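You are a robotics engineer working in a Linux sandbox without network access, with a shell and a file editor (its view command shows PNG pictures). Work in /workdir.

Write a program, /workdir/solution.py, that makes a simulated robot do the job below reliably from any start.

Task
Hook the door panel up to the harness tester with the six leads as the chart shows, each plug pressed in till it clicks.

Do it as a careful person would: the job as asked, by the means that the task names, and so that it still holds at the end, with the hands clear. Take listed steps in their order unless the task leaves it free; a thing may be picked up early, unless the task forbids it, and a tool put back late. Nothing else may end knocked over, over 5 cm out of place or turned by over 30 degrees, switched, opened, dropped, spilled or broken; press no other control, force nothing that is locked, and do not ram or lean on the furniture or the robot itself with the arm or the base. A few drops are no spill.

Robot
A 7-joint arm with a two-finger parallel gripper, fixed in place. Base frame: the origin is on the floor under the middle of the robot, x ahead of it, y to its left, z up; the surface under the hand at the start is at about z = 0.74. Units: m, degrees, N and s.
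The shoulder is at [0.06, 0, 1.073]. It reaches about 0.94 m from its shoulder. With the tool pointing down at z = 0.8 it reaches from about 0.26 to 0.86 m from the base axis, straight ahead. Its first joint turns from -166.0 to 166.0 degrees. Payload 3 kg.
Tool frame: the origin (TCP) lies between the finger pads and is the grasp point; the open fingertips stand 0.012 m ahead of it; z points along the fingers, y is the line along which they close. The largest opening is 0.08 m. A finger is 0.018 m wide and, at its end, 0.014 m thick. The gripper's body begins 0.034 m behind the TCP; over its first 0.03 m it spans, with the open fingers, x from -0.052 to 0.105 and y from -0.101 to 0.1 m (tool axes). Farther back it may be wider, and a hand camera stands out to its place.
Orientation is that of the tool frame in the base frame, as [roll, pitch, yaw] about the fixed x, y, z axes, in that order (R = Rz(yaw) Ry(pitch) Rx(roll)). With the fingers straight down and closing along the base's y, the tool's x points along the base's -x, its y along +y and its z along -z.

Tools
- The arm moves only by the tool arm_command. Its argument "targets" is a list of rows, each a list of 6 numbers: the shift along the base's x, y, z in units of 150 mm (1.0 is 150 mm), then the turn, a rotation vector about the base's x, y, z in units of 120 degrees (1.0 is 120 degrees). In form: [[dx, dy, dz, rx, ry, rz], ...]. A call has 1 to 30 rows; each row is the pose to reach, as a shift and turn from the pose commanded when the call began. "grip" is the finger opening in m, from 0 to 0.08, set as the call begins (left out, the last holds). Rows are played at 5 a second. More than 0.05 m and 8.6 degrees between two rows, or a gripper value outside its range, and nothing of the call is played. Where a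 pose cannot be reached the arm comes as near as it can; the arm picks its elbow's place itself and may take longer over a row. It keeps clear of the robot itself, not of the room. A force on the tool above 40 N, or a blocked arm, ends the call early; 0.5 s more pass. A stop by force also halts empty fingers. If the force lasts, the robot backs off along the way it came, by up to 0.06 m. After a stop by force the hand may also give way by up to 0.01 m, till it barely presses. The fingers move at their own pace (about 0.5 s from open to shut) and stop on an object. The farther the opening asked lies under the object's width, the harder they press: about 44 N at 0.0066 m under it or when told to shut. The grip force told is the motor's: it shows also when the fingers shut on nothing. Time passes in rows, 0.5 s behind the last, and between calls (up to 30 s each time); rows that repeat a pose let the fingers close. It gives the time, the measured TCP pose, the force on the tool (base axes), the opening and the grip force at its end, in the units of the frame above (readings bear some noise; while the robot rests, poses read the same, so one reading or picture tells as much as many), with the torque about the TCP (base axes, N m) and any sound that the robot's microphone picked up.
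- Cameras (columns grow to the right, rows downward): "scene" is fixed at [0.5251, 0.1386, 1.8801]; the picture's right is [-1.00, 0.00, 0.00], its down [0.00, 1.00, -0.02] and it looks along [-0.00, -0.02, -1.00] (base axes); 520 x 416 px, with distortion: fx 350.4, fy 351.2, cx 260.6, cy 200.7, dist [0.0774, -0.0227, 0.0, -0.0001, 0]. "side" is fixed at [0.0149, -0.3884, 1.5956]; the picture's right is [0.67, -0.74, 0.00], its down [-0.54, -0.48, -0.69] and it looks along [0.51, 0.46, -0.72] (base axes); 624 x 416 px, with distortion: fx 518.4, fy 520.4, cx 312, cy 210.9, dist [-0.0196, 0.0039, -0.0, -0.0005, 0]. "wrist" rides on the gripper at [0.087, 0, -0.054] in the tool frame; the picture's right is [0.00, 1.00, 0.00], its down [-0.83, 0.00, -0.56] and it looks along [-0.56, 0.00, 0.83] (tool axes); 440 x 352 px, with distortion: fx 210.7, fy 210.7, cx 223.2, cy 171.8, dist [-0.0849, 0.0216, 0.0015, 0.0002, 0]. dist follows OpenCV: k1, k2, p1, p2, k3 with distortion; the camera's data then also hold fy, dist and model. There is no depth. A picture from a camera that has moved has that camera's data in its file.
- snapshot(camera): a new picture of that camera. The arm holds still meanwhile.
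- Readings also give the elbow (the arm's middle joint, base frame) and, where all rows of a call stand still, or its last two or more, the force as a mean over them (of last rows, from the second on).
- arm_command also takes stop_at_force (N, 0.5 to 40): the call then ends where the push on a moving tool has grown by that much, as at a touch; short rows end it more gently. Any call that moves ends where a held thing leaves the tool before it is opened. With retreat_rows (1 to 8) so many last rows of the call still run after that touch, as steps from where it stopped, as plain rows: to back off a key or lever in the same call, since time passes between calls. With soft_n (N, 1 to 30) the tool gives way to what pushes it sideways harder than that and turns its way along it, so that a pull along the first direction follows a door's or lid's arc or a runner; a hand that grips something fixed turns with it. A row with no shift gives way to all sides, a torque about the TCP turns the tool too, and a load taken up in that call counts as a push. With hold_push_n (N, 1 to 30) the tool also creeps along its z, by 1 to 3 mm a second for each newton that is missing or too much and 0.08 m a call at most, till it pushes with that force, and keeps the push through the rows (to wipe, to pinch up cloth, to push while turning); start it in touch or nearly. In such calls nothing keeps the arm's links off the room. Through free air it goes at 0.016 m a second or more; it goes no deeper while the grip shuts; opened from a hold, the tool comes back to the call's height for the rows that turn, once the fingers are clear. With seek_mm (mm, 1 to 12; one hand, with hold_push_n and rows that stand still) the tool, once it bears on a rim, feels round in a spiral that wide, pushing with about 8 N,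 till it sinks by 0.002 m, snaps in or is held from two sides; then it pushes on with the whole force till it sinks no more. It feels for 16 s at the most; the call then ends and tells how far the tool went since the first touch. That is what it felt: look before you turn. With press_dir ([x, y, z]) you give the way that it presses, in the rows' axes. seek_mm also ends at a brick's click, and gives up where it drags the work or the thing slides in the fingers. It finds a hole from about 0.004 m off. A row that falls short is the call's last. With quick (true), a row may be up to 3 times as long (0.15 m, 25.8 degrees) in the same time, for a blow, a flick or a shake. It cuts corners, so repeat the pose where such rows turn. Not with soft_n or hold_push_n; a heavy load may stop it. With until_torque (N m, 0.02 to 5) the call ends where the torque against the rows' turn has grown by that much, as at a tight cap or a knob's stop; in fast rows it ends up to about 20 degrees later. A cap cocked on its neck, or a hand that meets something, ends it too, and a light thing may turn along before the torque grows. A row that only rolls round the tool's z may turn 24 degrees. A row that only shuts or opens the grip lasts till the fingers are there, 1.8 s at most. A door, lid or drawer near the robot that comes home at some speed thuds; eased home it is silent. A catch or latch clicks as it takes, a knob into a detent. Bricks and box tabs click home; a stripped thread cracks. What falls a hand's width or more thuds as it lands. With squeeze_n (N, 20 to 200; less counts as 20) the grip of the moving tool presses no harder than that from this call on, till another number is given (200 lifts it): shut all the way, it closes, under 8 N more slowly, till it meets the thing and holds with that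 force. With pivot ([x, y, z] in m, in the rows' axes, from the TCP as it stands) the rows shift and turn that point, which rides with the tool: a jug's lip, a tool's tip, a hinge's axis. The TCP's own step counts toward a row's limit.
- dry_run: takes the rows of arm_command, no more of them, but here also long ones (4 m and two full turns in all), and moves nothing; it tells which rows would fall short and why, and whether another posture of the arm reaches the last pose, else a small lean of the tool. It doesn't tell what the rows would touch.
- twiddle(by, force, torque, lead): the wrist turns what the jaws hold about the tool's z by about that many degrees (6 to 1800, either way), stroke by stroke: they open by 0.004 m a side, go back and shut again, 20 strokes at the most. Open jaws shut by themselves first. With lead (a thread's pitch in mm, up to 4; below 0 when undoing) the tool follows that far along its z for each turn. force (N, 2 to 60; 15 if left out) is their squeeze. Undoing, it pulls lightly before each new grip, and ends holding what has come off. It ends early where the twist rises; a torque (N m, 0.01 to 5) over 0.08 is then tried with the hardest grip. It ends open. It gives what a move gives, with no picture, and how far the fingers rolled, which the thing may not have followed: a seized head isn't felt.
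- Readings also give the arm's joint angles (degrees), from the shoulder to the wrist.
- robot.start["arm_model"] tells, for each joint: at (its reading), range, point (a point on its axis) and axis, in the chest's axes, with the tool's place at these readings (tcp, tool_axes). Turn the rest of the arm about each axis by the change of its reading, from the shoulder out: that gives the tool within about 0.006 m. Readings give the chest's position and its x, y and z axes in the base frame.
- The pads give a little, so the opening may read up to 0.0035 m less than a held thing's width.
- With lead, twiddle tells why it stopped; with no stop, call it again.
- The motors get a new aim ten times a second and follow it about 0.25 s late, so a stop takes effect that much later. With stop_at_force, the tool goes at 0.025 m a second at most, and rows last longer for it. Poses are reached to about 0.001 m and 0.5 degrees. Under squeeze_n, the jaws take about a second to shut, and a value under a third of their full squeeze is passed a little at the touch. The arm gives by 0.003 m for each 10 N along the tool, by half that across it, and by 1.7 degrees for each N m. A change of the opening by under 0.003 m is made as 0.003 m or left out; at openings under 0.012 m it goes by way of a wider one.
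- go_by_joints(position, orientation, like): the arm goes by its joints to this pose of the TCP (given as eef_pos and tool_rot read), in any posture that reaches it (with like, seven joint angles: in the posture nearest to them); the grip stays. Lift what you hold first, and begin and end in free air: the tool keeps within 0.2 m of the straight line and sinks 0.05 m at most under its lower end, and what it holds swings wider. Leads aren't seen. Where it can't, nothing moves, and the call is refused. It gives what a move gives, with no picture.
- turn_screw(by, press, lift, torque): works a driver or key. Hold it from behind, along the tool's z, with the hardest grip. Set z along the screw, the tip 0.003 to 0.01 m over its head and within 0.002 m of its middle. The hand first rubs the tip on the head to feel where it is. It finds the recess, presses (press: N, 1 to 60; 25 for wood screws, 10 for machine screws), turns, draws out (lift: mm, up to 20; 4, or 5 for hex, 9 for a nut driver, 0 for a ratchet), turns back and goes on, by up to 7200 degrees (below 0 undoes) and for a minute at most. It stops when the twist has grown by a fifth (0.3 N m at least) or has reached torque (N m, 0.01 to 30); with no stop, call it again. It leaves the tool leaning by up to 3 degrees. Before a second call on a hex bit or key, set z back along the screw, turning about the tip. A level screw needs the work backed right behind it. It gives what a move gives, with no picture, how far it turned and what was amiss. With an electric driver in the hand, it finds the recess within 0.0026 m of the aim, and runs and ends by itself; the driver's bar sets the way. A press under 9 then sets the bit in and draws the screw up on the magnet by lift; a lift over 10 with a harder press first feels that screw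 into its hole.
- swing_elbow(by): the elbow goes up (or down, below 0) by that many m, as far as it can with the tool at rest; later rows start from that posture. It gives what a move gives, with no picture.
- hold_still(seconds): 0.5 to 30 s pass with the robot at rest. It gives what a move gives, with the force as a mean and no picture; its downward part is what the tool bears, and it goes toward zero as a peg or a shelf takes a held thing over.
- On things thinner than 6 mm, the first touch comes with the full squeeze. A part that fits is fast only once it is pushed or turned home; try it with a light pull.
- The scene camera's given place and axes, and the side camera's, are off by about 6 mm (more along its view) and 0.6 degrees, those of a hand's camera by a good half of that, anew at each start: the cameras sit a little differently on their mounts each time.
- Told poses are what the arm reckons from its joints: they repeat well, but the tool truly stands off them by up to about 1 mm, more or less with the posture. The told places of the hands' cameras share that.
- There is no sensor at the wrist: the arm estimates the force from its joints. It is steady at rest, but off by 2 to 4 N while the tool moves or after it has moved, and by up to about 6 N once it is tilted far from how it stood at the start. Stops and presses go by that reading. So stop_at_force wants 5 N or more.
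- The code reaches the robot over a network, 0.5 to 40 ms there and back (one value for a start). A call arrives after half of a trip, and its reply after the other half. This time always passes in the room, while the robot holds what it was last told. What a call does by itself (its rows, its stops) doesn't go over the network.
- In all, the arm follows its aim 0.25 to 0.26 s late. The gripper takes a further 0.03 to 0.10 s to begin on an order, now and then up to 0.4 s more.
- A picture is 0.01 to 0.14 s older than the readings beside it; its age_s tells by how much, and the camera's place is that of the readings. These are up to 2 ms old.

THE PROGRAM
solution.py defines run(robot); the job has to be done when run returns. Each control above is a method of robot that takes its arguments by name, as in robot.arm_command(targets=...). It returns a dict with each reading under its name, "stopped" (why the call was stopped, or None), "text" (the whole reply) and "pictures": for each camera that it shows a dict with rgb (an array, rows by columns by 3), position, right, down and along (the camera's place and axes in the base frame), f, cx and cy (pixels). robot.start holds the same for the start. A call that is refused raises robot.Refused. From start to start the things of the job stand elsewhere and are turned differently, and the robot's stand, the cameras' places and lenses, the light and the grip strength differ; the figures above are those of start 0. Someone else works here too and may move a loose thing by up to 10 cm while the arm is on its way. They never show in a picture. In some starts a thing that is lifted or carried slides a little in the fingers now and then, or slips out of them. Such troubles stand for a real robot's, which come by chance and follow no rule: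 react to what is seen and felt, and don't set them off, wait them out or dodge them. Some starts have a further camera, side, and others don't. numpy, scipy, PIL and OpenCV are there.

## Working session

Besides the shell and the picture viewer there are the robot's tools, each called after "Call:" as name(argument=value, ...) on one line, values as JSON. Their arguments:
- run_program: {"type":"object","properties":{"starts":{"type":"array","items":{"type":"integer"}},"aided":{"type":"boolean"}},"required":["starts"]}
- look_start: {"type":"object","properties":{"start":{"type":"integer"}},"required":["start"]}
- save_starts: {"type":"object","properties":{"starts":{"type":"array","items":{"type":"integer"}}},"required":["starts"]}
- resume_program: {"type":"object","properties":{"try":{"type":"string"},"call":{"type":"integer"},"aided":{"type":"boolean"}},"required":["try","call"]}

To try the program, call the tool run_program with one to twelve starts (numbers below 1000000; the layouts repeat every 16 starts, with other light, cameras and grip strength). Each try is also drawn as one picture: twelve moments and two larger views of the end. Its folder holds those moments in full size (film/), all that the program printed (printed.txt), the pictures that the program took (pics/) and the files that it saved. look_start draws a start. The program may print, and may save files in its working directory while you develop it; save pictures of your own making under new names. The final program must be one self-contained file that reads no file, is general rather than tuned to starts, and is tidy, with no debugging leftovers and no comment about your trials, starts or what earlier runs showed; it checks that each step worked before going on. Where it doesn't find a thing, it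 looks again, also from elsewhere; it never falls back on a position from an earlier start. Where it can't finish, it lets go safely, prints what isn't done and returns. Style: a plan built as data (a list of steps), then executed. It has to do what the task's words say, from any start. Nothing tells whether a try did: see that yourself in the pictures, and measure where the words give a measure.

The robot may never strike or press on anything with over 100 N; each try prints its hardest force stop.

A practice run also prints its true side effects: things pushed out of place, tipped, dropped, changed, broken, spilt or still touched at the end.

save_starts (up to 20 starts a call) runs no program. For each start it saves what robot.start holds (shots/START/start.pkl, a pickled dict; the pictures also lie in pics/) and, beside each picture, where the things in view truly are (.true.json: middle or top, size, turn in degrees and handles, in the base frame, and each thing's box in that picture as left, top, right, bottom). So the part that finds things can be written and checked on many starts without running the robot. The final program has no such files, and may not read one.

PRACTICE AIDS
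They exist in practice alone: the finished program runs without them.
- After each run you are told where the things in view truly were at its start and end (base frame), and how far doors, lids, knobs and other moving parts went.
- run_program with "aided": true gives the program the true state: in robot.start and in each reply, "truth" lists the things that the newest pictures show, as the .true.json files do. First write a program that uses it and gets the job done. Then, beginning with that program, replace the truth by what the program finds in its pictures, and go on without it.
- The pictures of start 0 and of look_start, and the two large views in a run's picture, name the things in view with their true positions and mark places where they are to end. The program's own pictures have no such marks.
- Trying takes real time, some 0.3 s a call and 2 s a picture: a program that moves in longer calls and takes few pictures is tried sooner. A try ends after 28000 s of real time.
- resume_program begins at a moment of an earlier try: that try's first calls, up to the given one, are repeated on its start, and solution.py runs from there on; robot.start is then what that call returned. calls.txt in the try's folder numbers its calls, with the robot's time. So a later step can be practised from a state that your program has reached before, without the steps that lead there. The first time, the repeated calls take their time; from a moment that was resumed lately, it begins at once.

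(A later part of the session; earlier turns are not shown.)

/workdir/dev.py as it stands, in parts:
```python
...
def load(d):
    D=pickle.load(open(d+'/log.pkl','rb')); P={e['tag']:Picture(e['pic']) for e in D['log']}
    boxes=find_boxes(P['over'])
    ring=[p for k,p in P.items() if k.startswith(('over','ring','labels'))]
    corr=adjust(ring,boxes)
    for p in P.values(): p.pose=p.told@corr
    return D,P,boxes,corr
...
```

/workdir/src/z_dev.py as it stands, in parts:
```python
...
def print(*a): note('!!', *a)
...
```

View /workdir/v/a.png

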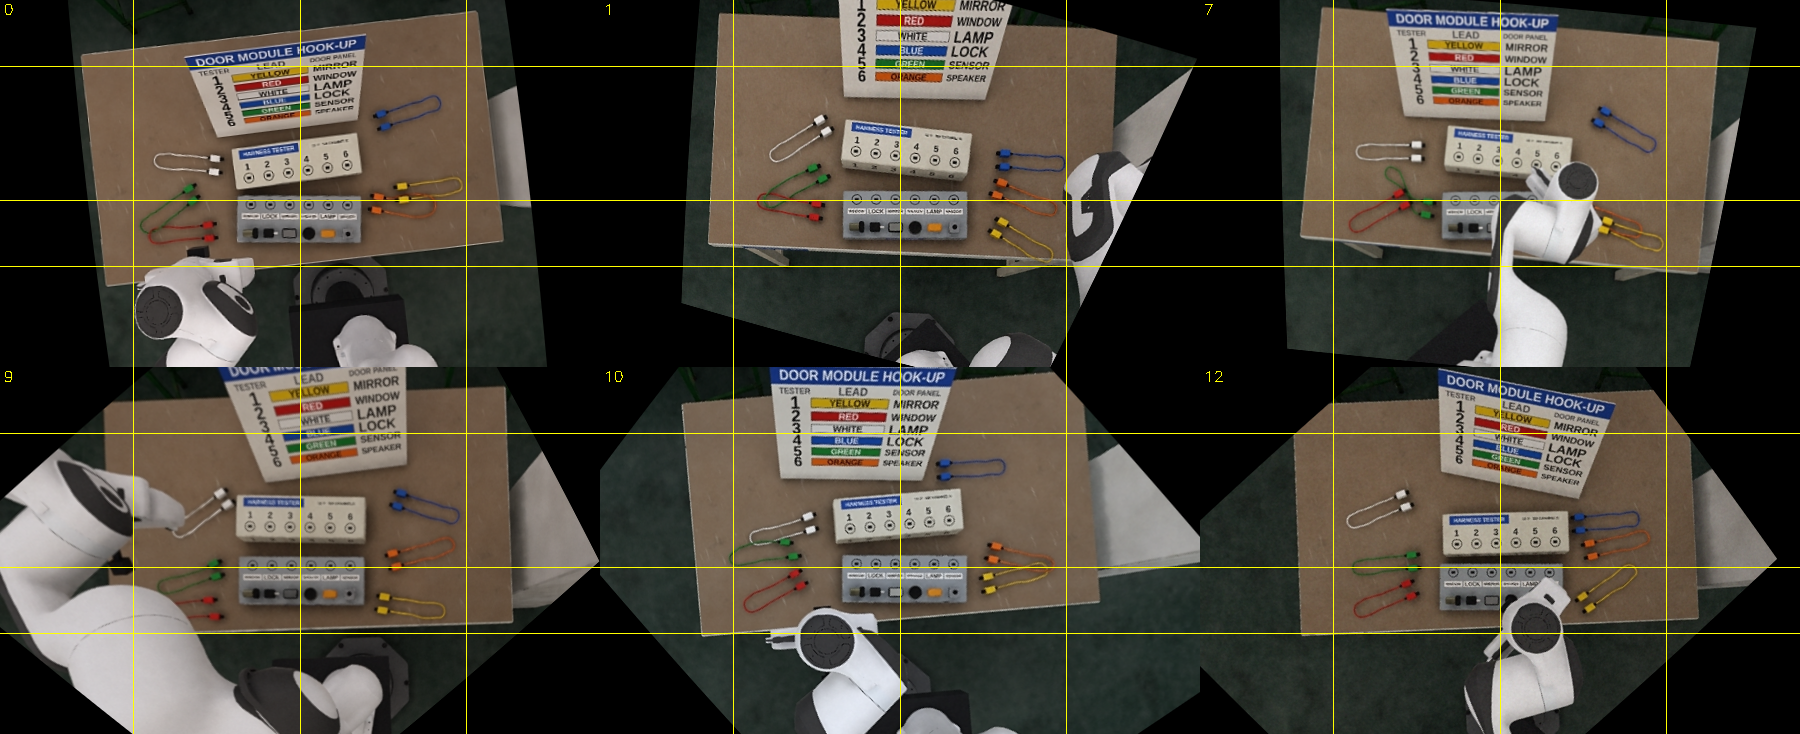

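View /workdir/runs/015_start1/film.png

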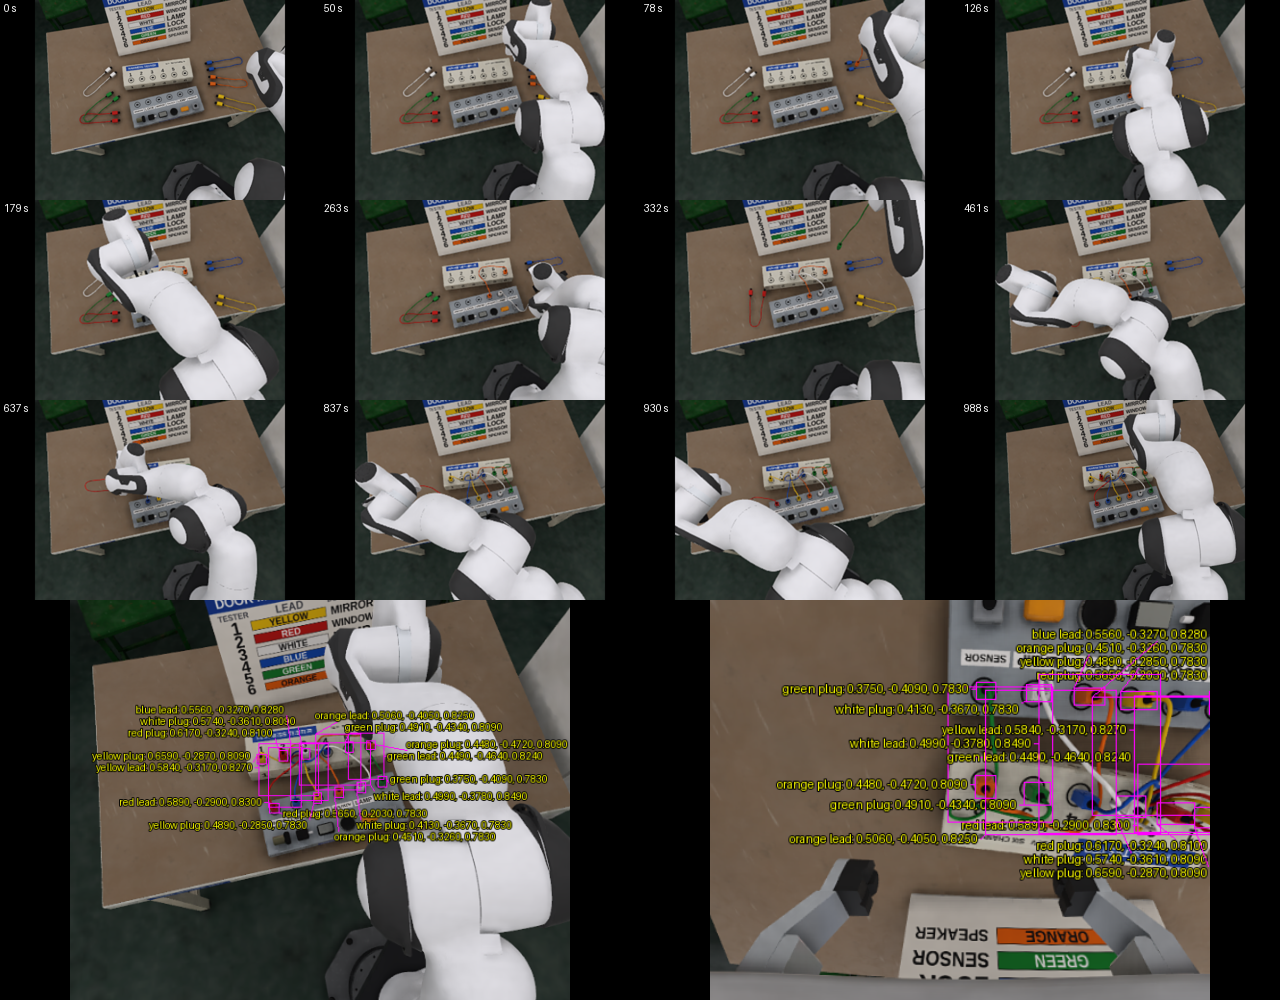

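```bash
cd /workdir && cat > shorts.py <<'E'
import pickle,sys,glob,numpy as np
for d in sorted(glob.glob('runs/%s*'%sys.argv[1])):
    D=pickle.load(open(d+'/log.pkl','rb'))
    a,b=int(sys.argv[2]),int(sys.argv[3])
    for e in D['log']:
        if e['kind']=='move' and a<=e['n']<=b:
            r=e['r']; print(e['n'],e['name'][:5],'/'.join(e['stack'][-2:]),e['rows'],np.round(r['eef_pos'],3).tolist(),np.round(r['tool_rot']).astype(int).tolist(),'q',np.round(r['joint angles']).astype(int).tolist(),'F',np.round(r['contact_force']).astype(int).tolist(),'o %.1f'%(r['opening']*1000),(r['stopped'] or '')[:30])
E
grep -E '^==' runs/015_start10/notes.txt | head -8; python shorts.py 015_start10 108 128; echo; grep -E '^==|short' runs/015_start1/notes.txt | cut -c1-100 | tail -22
```

```text
== orange panel 4 call 23 t 44 q [49, 49, -25, 52, 20, 97, 4]
== orange tester 6 call 49 t 96 q [128, 24, -123, 150, 36, 29, -19]
== white panel 5 call 76 t 143 q [95, -25, -103, 127, -38, 33, 16]
== white panel 5 call 110 t 192 q [164, -82, -92, 66, -85, 97, -21]
== white panel 5 call 118 t 200 q [164, -81, -92, 78, -84, 100, -16]
== white panel 5 call 128 t 208 q [164, -71, -92, 74, -74, 103, -19]
== white panel 5 call 146 t 228 q [164, -74, -89, 74, -75, 95, 76]
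== white panel 5 call 166 t 252 q [85, -77, -83, 72, -75, 112, 19]
108 arm_c pick/travel 12 [0.746, 0.275, 0.915] [-180, -6, -110] q [164, -83, -92, 66, -85, 97, -21] F [-1, 2, 1] o 26.4 
109 arm_c recover/let_go 1 [0.746, 0.275, 0.915] [-180, -6, -109] q [164, -83, -92, 66, -85, 97, -22] F [-1, 2, 1] o 38.4 
110 arm_c recover/let_go 6 [0.747, 0.274, 0.921] [-180, -6, -110] q [164, -82, -92, 66, -85, 97, -21] F [-1, 3, 0] o 38.4 
111 swing raise_elbow 0 [0.747, 0.274, 0.921] [-180, -6, -110] q [164, -82, -92, 66, -85, 97, -21] F [-1, 3, 0] o 38.4 
112 arm_c look_at/travel 5 [0.766, 0.265, 0.907] [-180, 0, -117] q [161, -85, -91, 66, -85, 91, -16] F [0, 2, 1] o 80.1 
114 arm_c look_at/travel 7 [0.644, 0.328, 0.906] [180, 0, -117] q [153, -84, -90, 93, -84, 90, 3] F [0, 0, 1] o 80.1 
116 arm_c pick/travel 12 [0.671, 0.329, 0.906] [-180, -11, -102] q [164, -80, -94, 78, -83, 99, -16] F [-1, 2, 1] o 27.3 
117 arm_c recover/let_go 1 [0.671, 0.329, 0.906] [-180, -11, -102] q [164, -80, -94, 78, -83, 99, -16] F [-1, 2, 1] o 39.3 
118 arm_c recover/let_go 6 [0.671, 0.328, 0.911] [-180, -11, -102] q [164, -81, -92, 78, -84, 100, -16] F [-1, 2, 0] o 39.3 
119 swing raise_elbow 0 [0.671, 0.329, 0.911] [-180, -11, -102] q [164, -81, -92, 78, -84, 100, -16] F [-1, 2, 0] o 39.3 
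120 arm_c look_at/travel 17 [0.672, 0.327, 0.929] [-180, -11, -102] q [164, -80, -91, 78, -83, 101, -17] F [-1, 1, 1] o 79.5 
121 arm_c look_at/travel 12 [0.672, 0.326, 0.943] [-180, -11, -103] q [164, -77, -92, 77, -80, 101, -17] F [-1, 2, 1] o 79.5 
122 arm_c look_at/travel 12 [0.673, 0.325, 0.955] [-180, -11, -103] q [164, -76, -92, 76, -80, 102, -17] F [-1, 2, -1] o 79.5 
123 arm_c look_at/travel 10 [0.674, 0.324, 0.965] [-180, -10, -103] q [164, -76, -91, 76, -79, 102, -17] F [0, 3, 0] o 79.5 
124 arm_c look_at/travel 14 [0.674, 0.323, 0.975] [-180, -11, -103] q [164, -74, -92, 76, -77, 102, -18] F [-1, 3, 1] o 79.5 
125 arm_c look_at/travel 17 [0.674, 0.32, 0.986] [-180, -11, -104] q [164, -72, -93, 76, -75, 102, -18] F [-1, 3, 2] o 79.5 
126 arm_c look_at/travel 17 [0.675, 0.32, 0.994] [-180, -10, -104] q [164, -71, -93, 75, -75, 102, -18] F [0, 3, 0] o 79.5 
127 arm_c look_at/travel 20 [0.676, 0.318, 1.002] [-180, -10, -104] q [164, -71, -92, 74, -74, 103, -19] F [-1, 2, 2] o 79.5 
128 arm_c recover/let_go 1 [0.676, 0.318, 1.002] [-180, -11, -104] q [164, -71, -92, 74, -74, 103, -19] F [-1, 2, 2] o 79.5 

== orange panel 4 call 22 t 44 q [-12, 45, 16, 58, -8, 93, 12]
== orange tester 6 call 48 t 96 q [-18, -13, -23, 150, -15, 22, 14]
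== white panel 5 call 74 t 144 q [-19, 5, -31, 131, 7, 24, -7]
!! white lead to panel socket 5: the arm fell short
== white panel 5 call 109 t 193 q [-20, 69, -5, 29, -1, 92, -30]
== white tester 3 call 137 t 247 q [-66, 16, 22, 107, -6, 79, -178]
== green panel 6 call 164 t 300 q [-46, 8, 12, 126, -12, 29, 24]
== green tester 5 call 192 t 354 q [-75, -11, 23, 147, 17, 26, -24]
== yellow panel 3 call 217 t 403 q [-45, 16, 5, 107, -16, 60, 110]
== yellow tester 1 call 245 t 456 q [-59, -12, 27, 147, 5, 27, 6]
== blue panel 2 call 272 t 503 q [-37, 43, 14, 64, -2, 92, 24]
== blue tester 4 call 302 t 562 q [-26, -8, -2, 147, -15, 22, 28]
== red panel 1 call 328 t 609 q [-58, 38, 23, 75, -10, 92, -166]
== red tester 2 call 358 t 665 q [-20, -5, 0, 140, -12, 30, 33]
!! red lead to tester socket 2: the arm fell short
== red tester 2 call 412 t 766 q [-8, 27, 7, 91, -3, 62, 42]
!! red lead to tester socket 2: the arm fell short
== red tester 2 call 450 t 844 q [-12, 28, 11, 91, -6, 62, 44]
!! red lead to tester socket 2: the arm fell short
== red tester 2 call 489 t 930 q [-7, 27, 5, 92, -2, 61, 42]
```

```bash
cd /workdir && ls && wc -l src/*.py && cat src/a_base.py src/b_arm.py
```

```text
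build.sh
dev.py
endpics.py
geo.py
last.py
lib0.py
mont.py
old_collect.py
pics
runs
shorts.py
shots
show.py
solution.py
src
start0
t_adj.py
t_chart.py
t_chart0.py
t_col.py
t_dim.py
t_dim2.py
t_hand.py
t_hold.py
t_pitch.py
t_plug.py
t_rows.py
v
  192 src/a_base.py
  133 src/b_arm.py
   69 src/c_boxes.py
   83 src/d_chart.py
  194 src/e_plugs.py
   68 src/e_z_hold.py
  106 src/f_bench.py
  459 src/g_job.py
   77 src/z_dev.py
   19 src/zz_run.py
 1400 total
"""Hook the door panel up to the harness tester with six leads, as the chart shows."""
import itertools

import cv2
import numpy as np
from scipy.optimize import least_squares, linear_sum_assignment, minimize
from scipy.spatial.transform import Rotation

# Sizes of the parts, in m.
TABLE_Z = 0.74
PITCH = 0.056                       # from socket to socket
RING = 0.0145                       # radius of the dark ring round a socket
SOCKET_X = (np.arange(6) - 2.5) * PITCH
BOX_END = 0.178                     # half length of either box
HEIGHT = {"tester": 0.060, "panel": 0.034}
DEPTH = {"tester": (-0.028, 0.086), "panel": (-0.108, 0.026)}   # about the socket row

X, Y, Z = np.eye(3)
DOWN = np.diag([-1.0, 1.0, -1.0])


class Trouble(Exception):
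    """A step did not work; the message says what was seen or felt."""


# ---------------------------------------------------------------- geometry

def turn(axis, degrees):
    return Rotation.from_rotvec(np.asarray(axis, float) * degrees, degrees=True).as_matrix()


def frame(position=(0, 0, 0), rotation=np.eye(3)):
    pose = np.eye(4)
    pose[:3, :3], pose[:3, 3] = rotation, position
    return pose


def nudge(six):
    """The frame of a shift (m) and a rotation vector (rad)."""
    return frame(six[:3], cv2.Rodrigues(np.array(six[3:6], float))[0])


def apply(pose, points):
    return np.asarray(points, float) @ pose[:3, :3].T + pose[:3, 3]


def inverse(pose):
    return frame(-pose[:3, :3].T @ pose[:3, 3], pose[:3, :3].T)


def shifted(pose, by):
    return frame(pose[:3, 3] + by, pose[:3, :3])


def unit(vector):
    return vector / np.linalg.norm(vector)


def heading(vector):
    return np.degrees(np.arctan2(vector[1], vector[0]))


def wrap(degrees, low=-180.0):
    return (degrees - low) % 360.0 + low


def angle_between(a, b):
    return np.degrees(np.arccos(np.clip(unit(a) @ unit(b), -1, 1)))


def hand(position, facing, tilt=0.0):
    """A tool pose whose camera looks toward the heading `facing`; tilt > 0 raises the camera."""
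    return frame(position, turn(Z, facing) @ turn(Y, tilt) @ DOWN)


def plane_points(pose, xs, ys):
    """A grid of points in a frame's x-y plane, rows along ys."""
    x, y = np.meshgrid(xs, ys)
    return apply(pose, np.stack([x, y, np.zeros_like(x)], -1))


def climb(merit, start, spread, rounds, count, keep):
    """The values near start that have the most merit, by sampling ever closer round the best."""
    random = np.random.default_rng(0)
    mean, shape = np.array(start, float), np.diag(np.square(spread))
    best = mean
    for _ in range(rounds):
        values = random.multivariate_normal(mean, shape, count)
        values[:2] = mean, best
        elite = values[np.argsort(-merit(values))[:keep]]
        best, shape = elite[0], 0.3 * shape + 0.7 * (elite - mean).T @ (elite - mean) / keep
        mean = elite.mean(0)
    return best


# ---------------------------------------------------------------- pictures

class Picture:
    """A picture with its camera model; `mount` corrects the camera's told place."""

    def __init__(self, data, mount=np.eye(4)):
        self.rgb = np.asarray(data["rgb"], np.float32)
        self.grey = self.rgb.mean(2)
        axes = Rotation.from_matrix(np.array([data["right"], data["down"], data["along"]]).T)
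        self.told = frame(data["position"], axes.as_matrix())
        self.pose = self.told @ mount
        self.focal = np.array([data["f"], data.get("fy", data["f"])])
        self.centre = np.array([data["cx"], data["cy"]])
        self.dist = np.array(data.get("dist", np.zeros(5)), float)

    def project(self, points, pose=None):
        local = apply(inverse(self.pose if pose is None else pose), points)
        depth = np.maximum(local[..., 2], 1e-3)
        x, y = np.clip(local[..., 0] / depth, -9, 9), np.clip(local[..., 1] / depth, -9, 9)
        k1, k2, p1, p2, k3 = self.dist
        r2 = np.minimum(x * x + y * y, 3.0)
        radial = 1 + r2 * (k1 + r2 * (k2 + r2 * k3))
        u = x * radial + 2 * p1 * x * y + p2 * (r2 + 2 * x * x)
        v = y * radial + 2 * p2 * x * y + p1 * (r2 + 2 * y * y)
        return np.stack([u, v], -1) * self.focal + self.centre

    def rays(self, pixels):
        matrix = np.array([[self.focal[0], 0, self.centre[0]],
                           [0, self.focal[1], self.centre[1]], [0, 0, 1]])
        flat = cv2.undistortPointsIter(np.array(pixels, float).reshape(-1, 1, 2), matrix,
                                       self.dist, None, None, (3, 20, 1e-9)).reshape(-1, 2)
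        rays = np.c_[flat, np.ones(len(flat))] @ self.pose[:3, :3].T
        return rays / np.linalg.norm(rays, axis=1, keepdims=True)

    def sample(self, image, points, outside=0.0):
        """An image of this picture's size, read where a 2-D array of points shows."""
        pixels = self.project(points).astype(np.float32)
        return cv2.remap(image, pixels[..., 0], pixels[..., 1], cv2.INTER_LINEAR,
                         borderValue=(outside,) * 3)


# ---------------------------------------------------------------- the two boxes

class Box:
    """A box with six sockets. Its frame: on the top amid the row, x to the right, y away."""

    def __init__(self, name, x, y, z, yaw):
        self.name = name
        self.place = np.array([x, y, z, yaw], float)

    @property
    def pose(self):
        return frame(self.place[:3], turn(Z, self.place[3]))

    @property
    def sockets(self):
        return apply(self.pose, np.outer(SOCKET_X, X))

    @property
    def away(self):
        return self.place[3] + 90


def ring_pattern(step, blur, reach):
    """How a socket looks from above: a dark ring round a dark hole."""
    count = int(round(reach / step))
    fine = (np.arange((2 * count + 1) * 5) - (5 * count + 2)) * step / 5
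    radius = np.hypot(*np.meshgrid(fine, fine))
    light = 1.0 - (np.abs(radius - RING + 0.0008) < 0.0009) - (radius < 0.0048)
    light = cv2.GaussianBlur(light.astype(np.float32), (0, 0), blur / step * 5)
    return np.ascontiguousarray(light[2::5, 2::5])


def socket_rows(picture, name):
    """Rows of six sockets at the height of the named box, best first, as (score, Box, light)."""
    step, z = 0.002, TABLE_Z + HEIGHT[name]
    xs, ys = np.arange(0.1, 0.9, step), np.arange(-0.7, 0.7, step)
    top = picture.sample(picture.grey, plane_points(frame(Z * z), xs, ys))
    pixel = (picture.pose[2, 3] - z) / picture.focal[0]
    pattern = ring_pattern(step, 0.7 * pixel, 0.018)
    half = len(pattern) // 2
    padded = cv2.copyMakeBorder(top, half, half, half, half, cv2.BORDER_REPLICATE)
    match = cv2.matchTemplate(padded, pattern, cv2.TM_CCOEFF_NORMED)
    mean = cv2.blur(top, (15, 15))
    match[cv2.blur(top * top, (15, 15)) - mean ** 2 < (0.06 * mean) ** 2 + 4] = 0
    peaks = np.argwhere((match == cv2.dilate(match, np.ones((9, 9)))) & (match > 0.4))
    peaks = peaks[np.argsort(-match[tuple(peaks.T)])[:80]]
    near = cv2.dilate(match, np.ones((3, 3)))
    rows = []
    for a, b in itertools.combinations(peaks, 2):
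        if abs(np.linalg.norm(a - b) * step / (5 * PITCH) - 1) < 0.03:
            cells = tuple(np.rint(np.linspace(a, b, 6)).astype(int).T)
            middle = np.array([xs[0], ys[0]]) + (a + b)[::-1] / 2 * step
            yaw = wrap(heading((b - a)[::-1]) - heading(middle), -180) % 180 - 180 + heading(middle)
            score = (near[cells].mean() + near[cells].min()) / 2
            rows.append((score, Box(name, *middle, z, yaw), np.median(mean[cells])))
    return sorted(rows, key=lambda row: -row[0])


# ---------------------------------------------------------------- the arm

class Arm:
    """Moves the tool and keeps the newest readings."""

    def __init__(self, robot):
        self.robot, self.state = robot, robot.start
        self.model = robot.start["arm_model"]
        self.chest = frame(robot.start["chest position"], np.array(robot.start["chest axes"]).T)
        self.correction, self.clicked = np.eye(4), False
        self.told_mount = inverse(self.pose) @ Picture(robot.start["pictures"]["wrist"]).told

    @property
    def pose(self):
        rotation = Rotation.from_euler("xyz", self.state["tool_rot"], degrees=True)
        return frame(self.state["eef_pos"], rotation.as_matrix())

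    @property
    def position(self):
        return self.pose[:3, 3]

    @property
    def force(self):
        return np.array(self.state.get("mean force", self.state["contact_force"]), float)

    def snap(self, camera="wrist"):
        data = self.robot.snapshot(camera=camera)["pictures"][camera]
        return Picture(data, self.correction if camera == "wrist" else np.eye(4))

    def viewpoint(self, target, distance, facing, tilt):
        """The tool pose that has the target in the clear part of the hand's picture."""
        camera = hand((0, 0, 0), facing, tilt) @ self.told_mount
        return hand(target - apply(camera, unit(Z - 0.2 * Y) * distance), facing, tilt)

    def forward(self, joints):
        """The tool pose at these joint angles, and its Jacobian."""
        pose, axes, points = self.chest, [], []
        for axis, point, change in zip(self.model["axis"], self.model["point"],
                                       joints - np.array(self.model["at"])):
            axes.append(pose[:3, :3] @ axis)
            points.append(apply(pose, point))
            spin = cv2.Rodrigues(np.radians(change) * np.array(axis))[0]
            pose = pose @ frame(point - spin @ point, spin)
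        pose = pose @ frame(self.model["tcp"], np.array(self.model["tool_axes"]).T)
        return pose, np.vstack([np.cross(axes, pose[:3, 3] - np.array(points)).T, np.transpose(axes)])

    def posture(self, pose):
        """Joint angles for a pose with the elbow up, or None where there are none."""
        azimuth, facing, _ = self.parts(pose)
        joints = np.array([azimuth, 20, 0, 115, 0, 45, azimuth - facing])
        for _ in range(30):
            now, jacobian = self.forward(joints)
            error = np.r_[pose[:3, 3] - now[:3, 3],
                          cv2.Rodrigues(pose[:3, :3] @ now[:3, :3].T)[0].ravel()]
            if np.abs(error).max() < 1e-3:
                low, high = np.array(self.model["range"]).T
                return joints if np.all((joints > low + 4) & (joints < high - 4)) else None
            scaled = jacobian * [1, 1, 0.5, 1, 0.5, 1, 1]
            step = scaled.T @ np.linalg.solve(scaled @ scaled.T + 1e-4 * np.eye(6), error)
            step = np.degrees(step) * [1, 1, 0.5, 1, 0.5, 1, 1]
            joints = joints + step * min(1.0, 20 / np.abs(step).max())
        return None

    def strain(self, pose):
        """How awkward a pose is for the arm: 0 is easy, infinite is out of reach."""
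        joints = self.posture(pose)
        if joints is None:
            return np.inf
        excess = [abs(joints[4]) - 50, 5 - joints[5], abs(joints[6] + 45) - 130, 40 - joints[3], joints[3] - 160]
        return np.sum(np.maximum(excess, 0)) / 30

    def at_height(self, pose, z):
        """The pose at another height, drawn in where the arm is too short for it."""
        pose = shifted(pose, Z * (z - pose[2, 3]))
        arm = apply(pose, Z * -0.21) - apply(self.chest, self.model["point"][1])
        level = arm * (1, 1, 0)
        return shifted(pose, -unit(level) * max(np.linalg.norm(level) - np.sqrt(0.775 ** 2 - arm[2] ** 2), 0))

    @staticmethod
    def parts(pose):
        """A pose's azimuth, its facing within the wrist's range, and its lean."""
        azimuth = heading(pose[:3, 3])
        upright = Rotation.from_matrix(pose[:3, :3] @ DOWN)
        _, _, z, w = upright.as_quat()
        facing = wrap(2 * np.degrees(np.arctan2(z, w)), azimuth - 135)
        lean = (Rotation.from_matrix(turn(Z, -facing)) * upright).as_rotvec(degrees=True)
        return azimuth, facing, lean

    def line(self, start, goal, step=0.04):
        """Poses from start to goal that turn the way the wrist can."""
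        (_, facing0, lean0), (_, facing1, lean1) = self.parts(start), self.parts(goal)
        swing = np.hypot(facing1 - facing0, np.linalg.norm(lean1 - lean0))
        count = int(max(np.linalg.norm(goal[:3, 3] - start[:3, 3]) / step, swing / 7.5)) + 1
        return [frame(start[:3, 3] + share * (goal[:3, 3] - start[:3, 3]),
                      turn(Z, facing0 + share * (facing1 - facing0))
                      @ turn(lean0 + share * (lean1 - lean0), 1.0) @ DOWN)
                for share in np.arange(1, count + 1) / count]

    def play(self, poses, **options):
        """Run through the poses; returns why the arm stopped early, or None."""
        while poses:
            start, rows = self.pose, []
            for pose in poses[:30]:
                spin = Rotation.from_matrix(pose[:3, :3] @ start[:3, :3].T).as_rotvec(degrees=True)
                if np.linalg.norm(spin) > 165 and rows:
                    break
                rows.append([*((pose[:3, 3] - start[:3, 3]) / 0.15).tolist(), *(spin / 120).tolist()])
            self.state = self.robot.arm_command(targets=rows, **options)
            self.clicked |= any(word in str(self.state.get("heard")) for word in ("snap", "click"))
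            poses = poses[len(rows):]
            if self.state["stopped"]:
                return self.state["stopped"]
            if poses and np.linalg.norm(self.position - start[:3, 3] - np.array(rows[-1][:3]) * 0.15) > 0.006:
                return "fell short"
        return None

    def go(self, *goals, step=0.04, **options):
        poses, start = [], self.pose
        for goal in goals:
            poses += self.line(start, goal, step)
            start = goal
        return self.play(poses, **options)

    def ease(self):
        """Take the load off a tool that presses down."""
        if self.force[2] > 6:
            self.play([shifted(self.pose, Z * 0.0003 * self.force[2])] * 2)

    def raise_elbow(self):
        if abs(self.state["joint angles"][2]) > 25:
            self.state = self.robot.swing_elbow(by=0.15)
```

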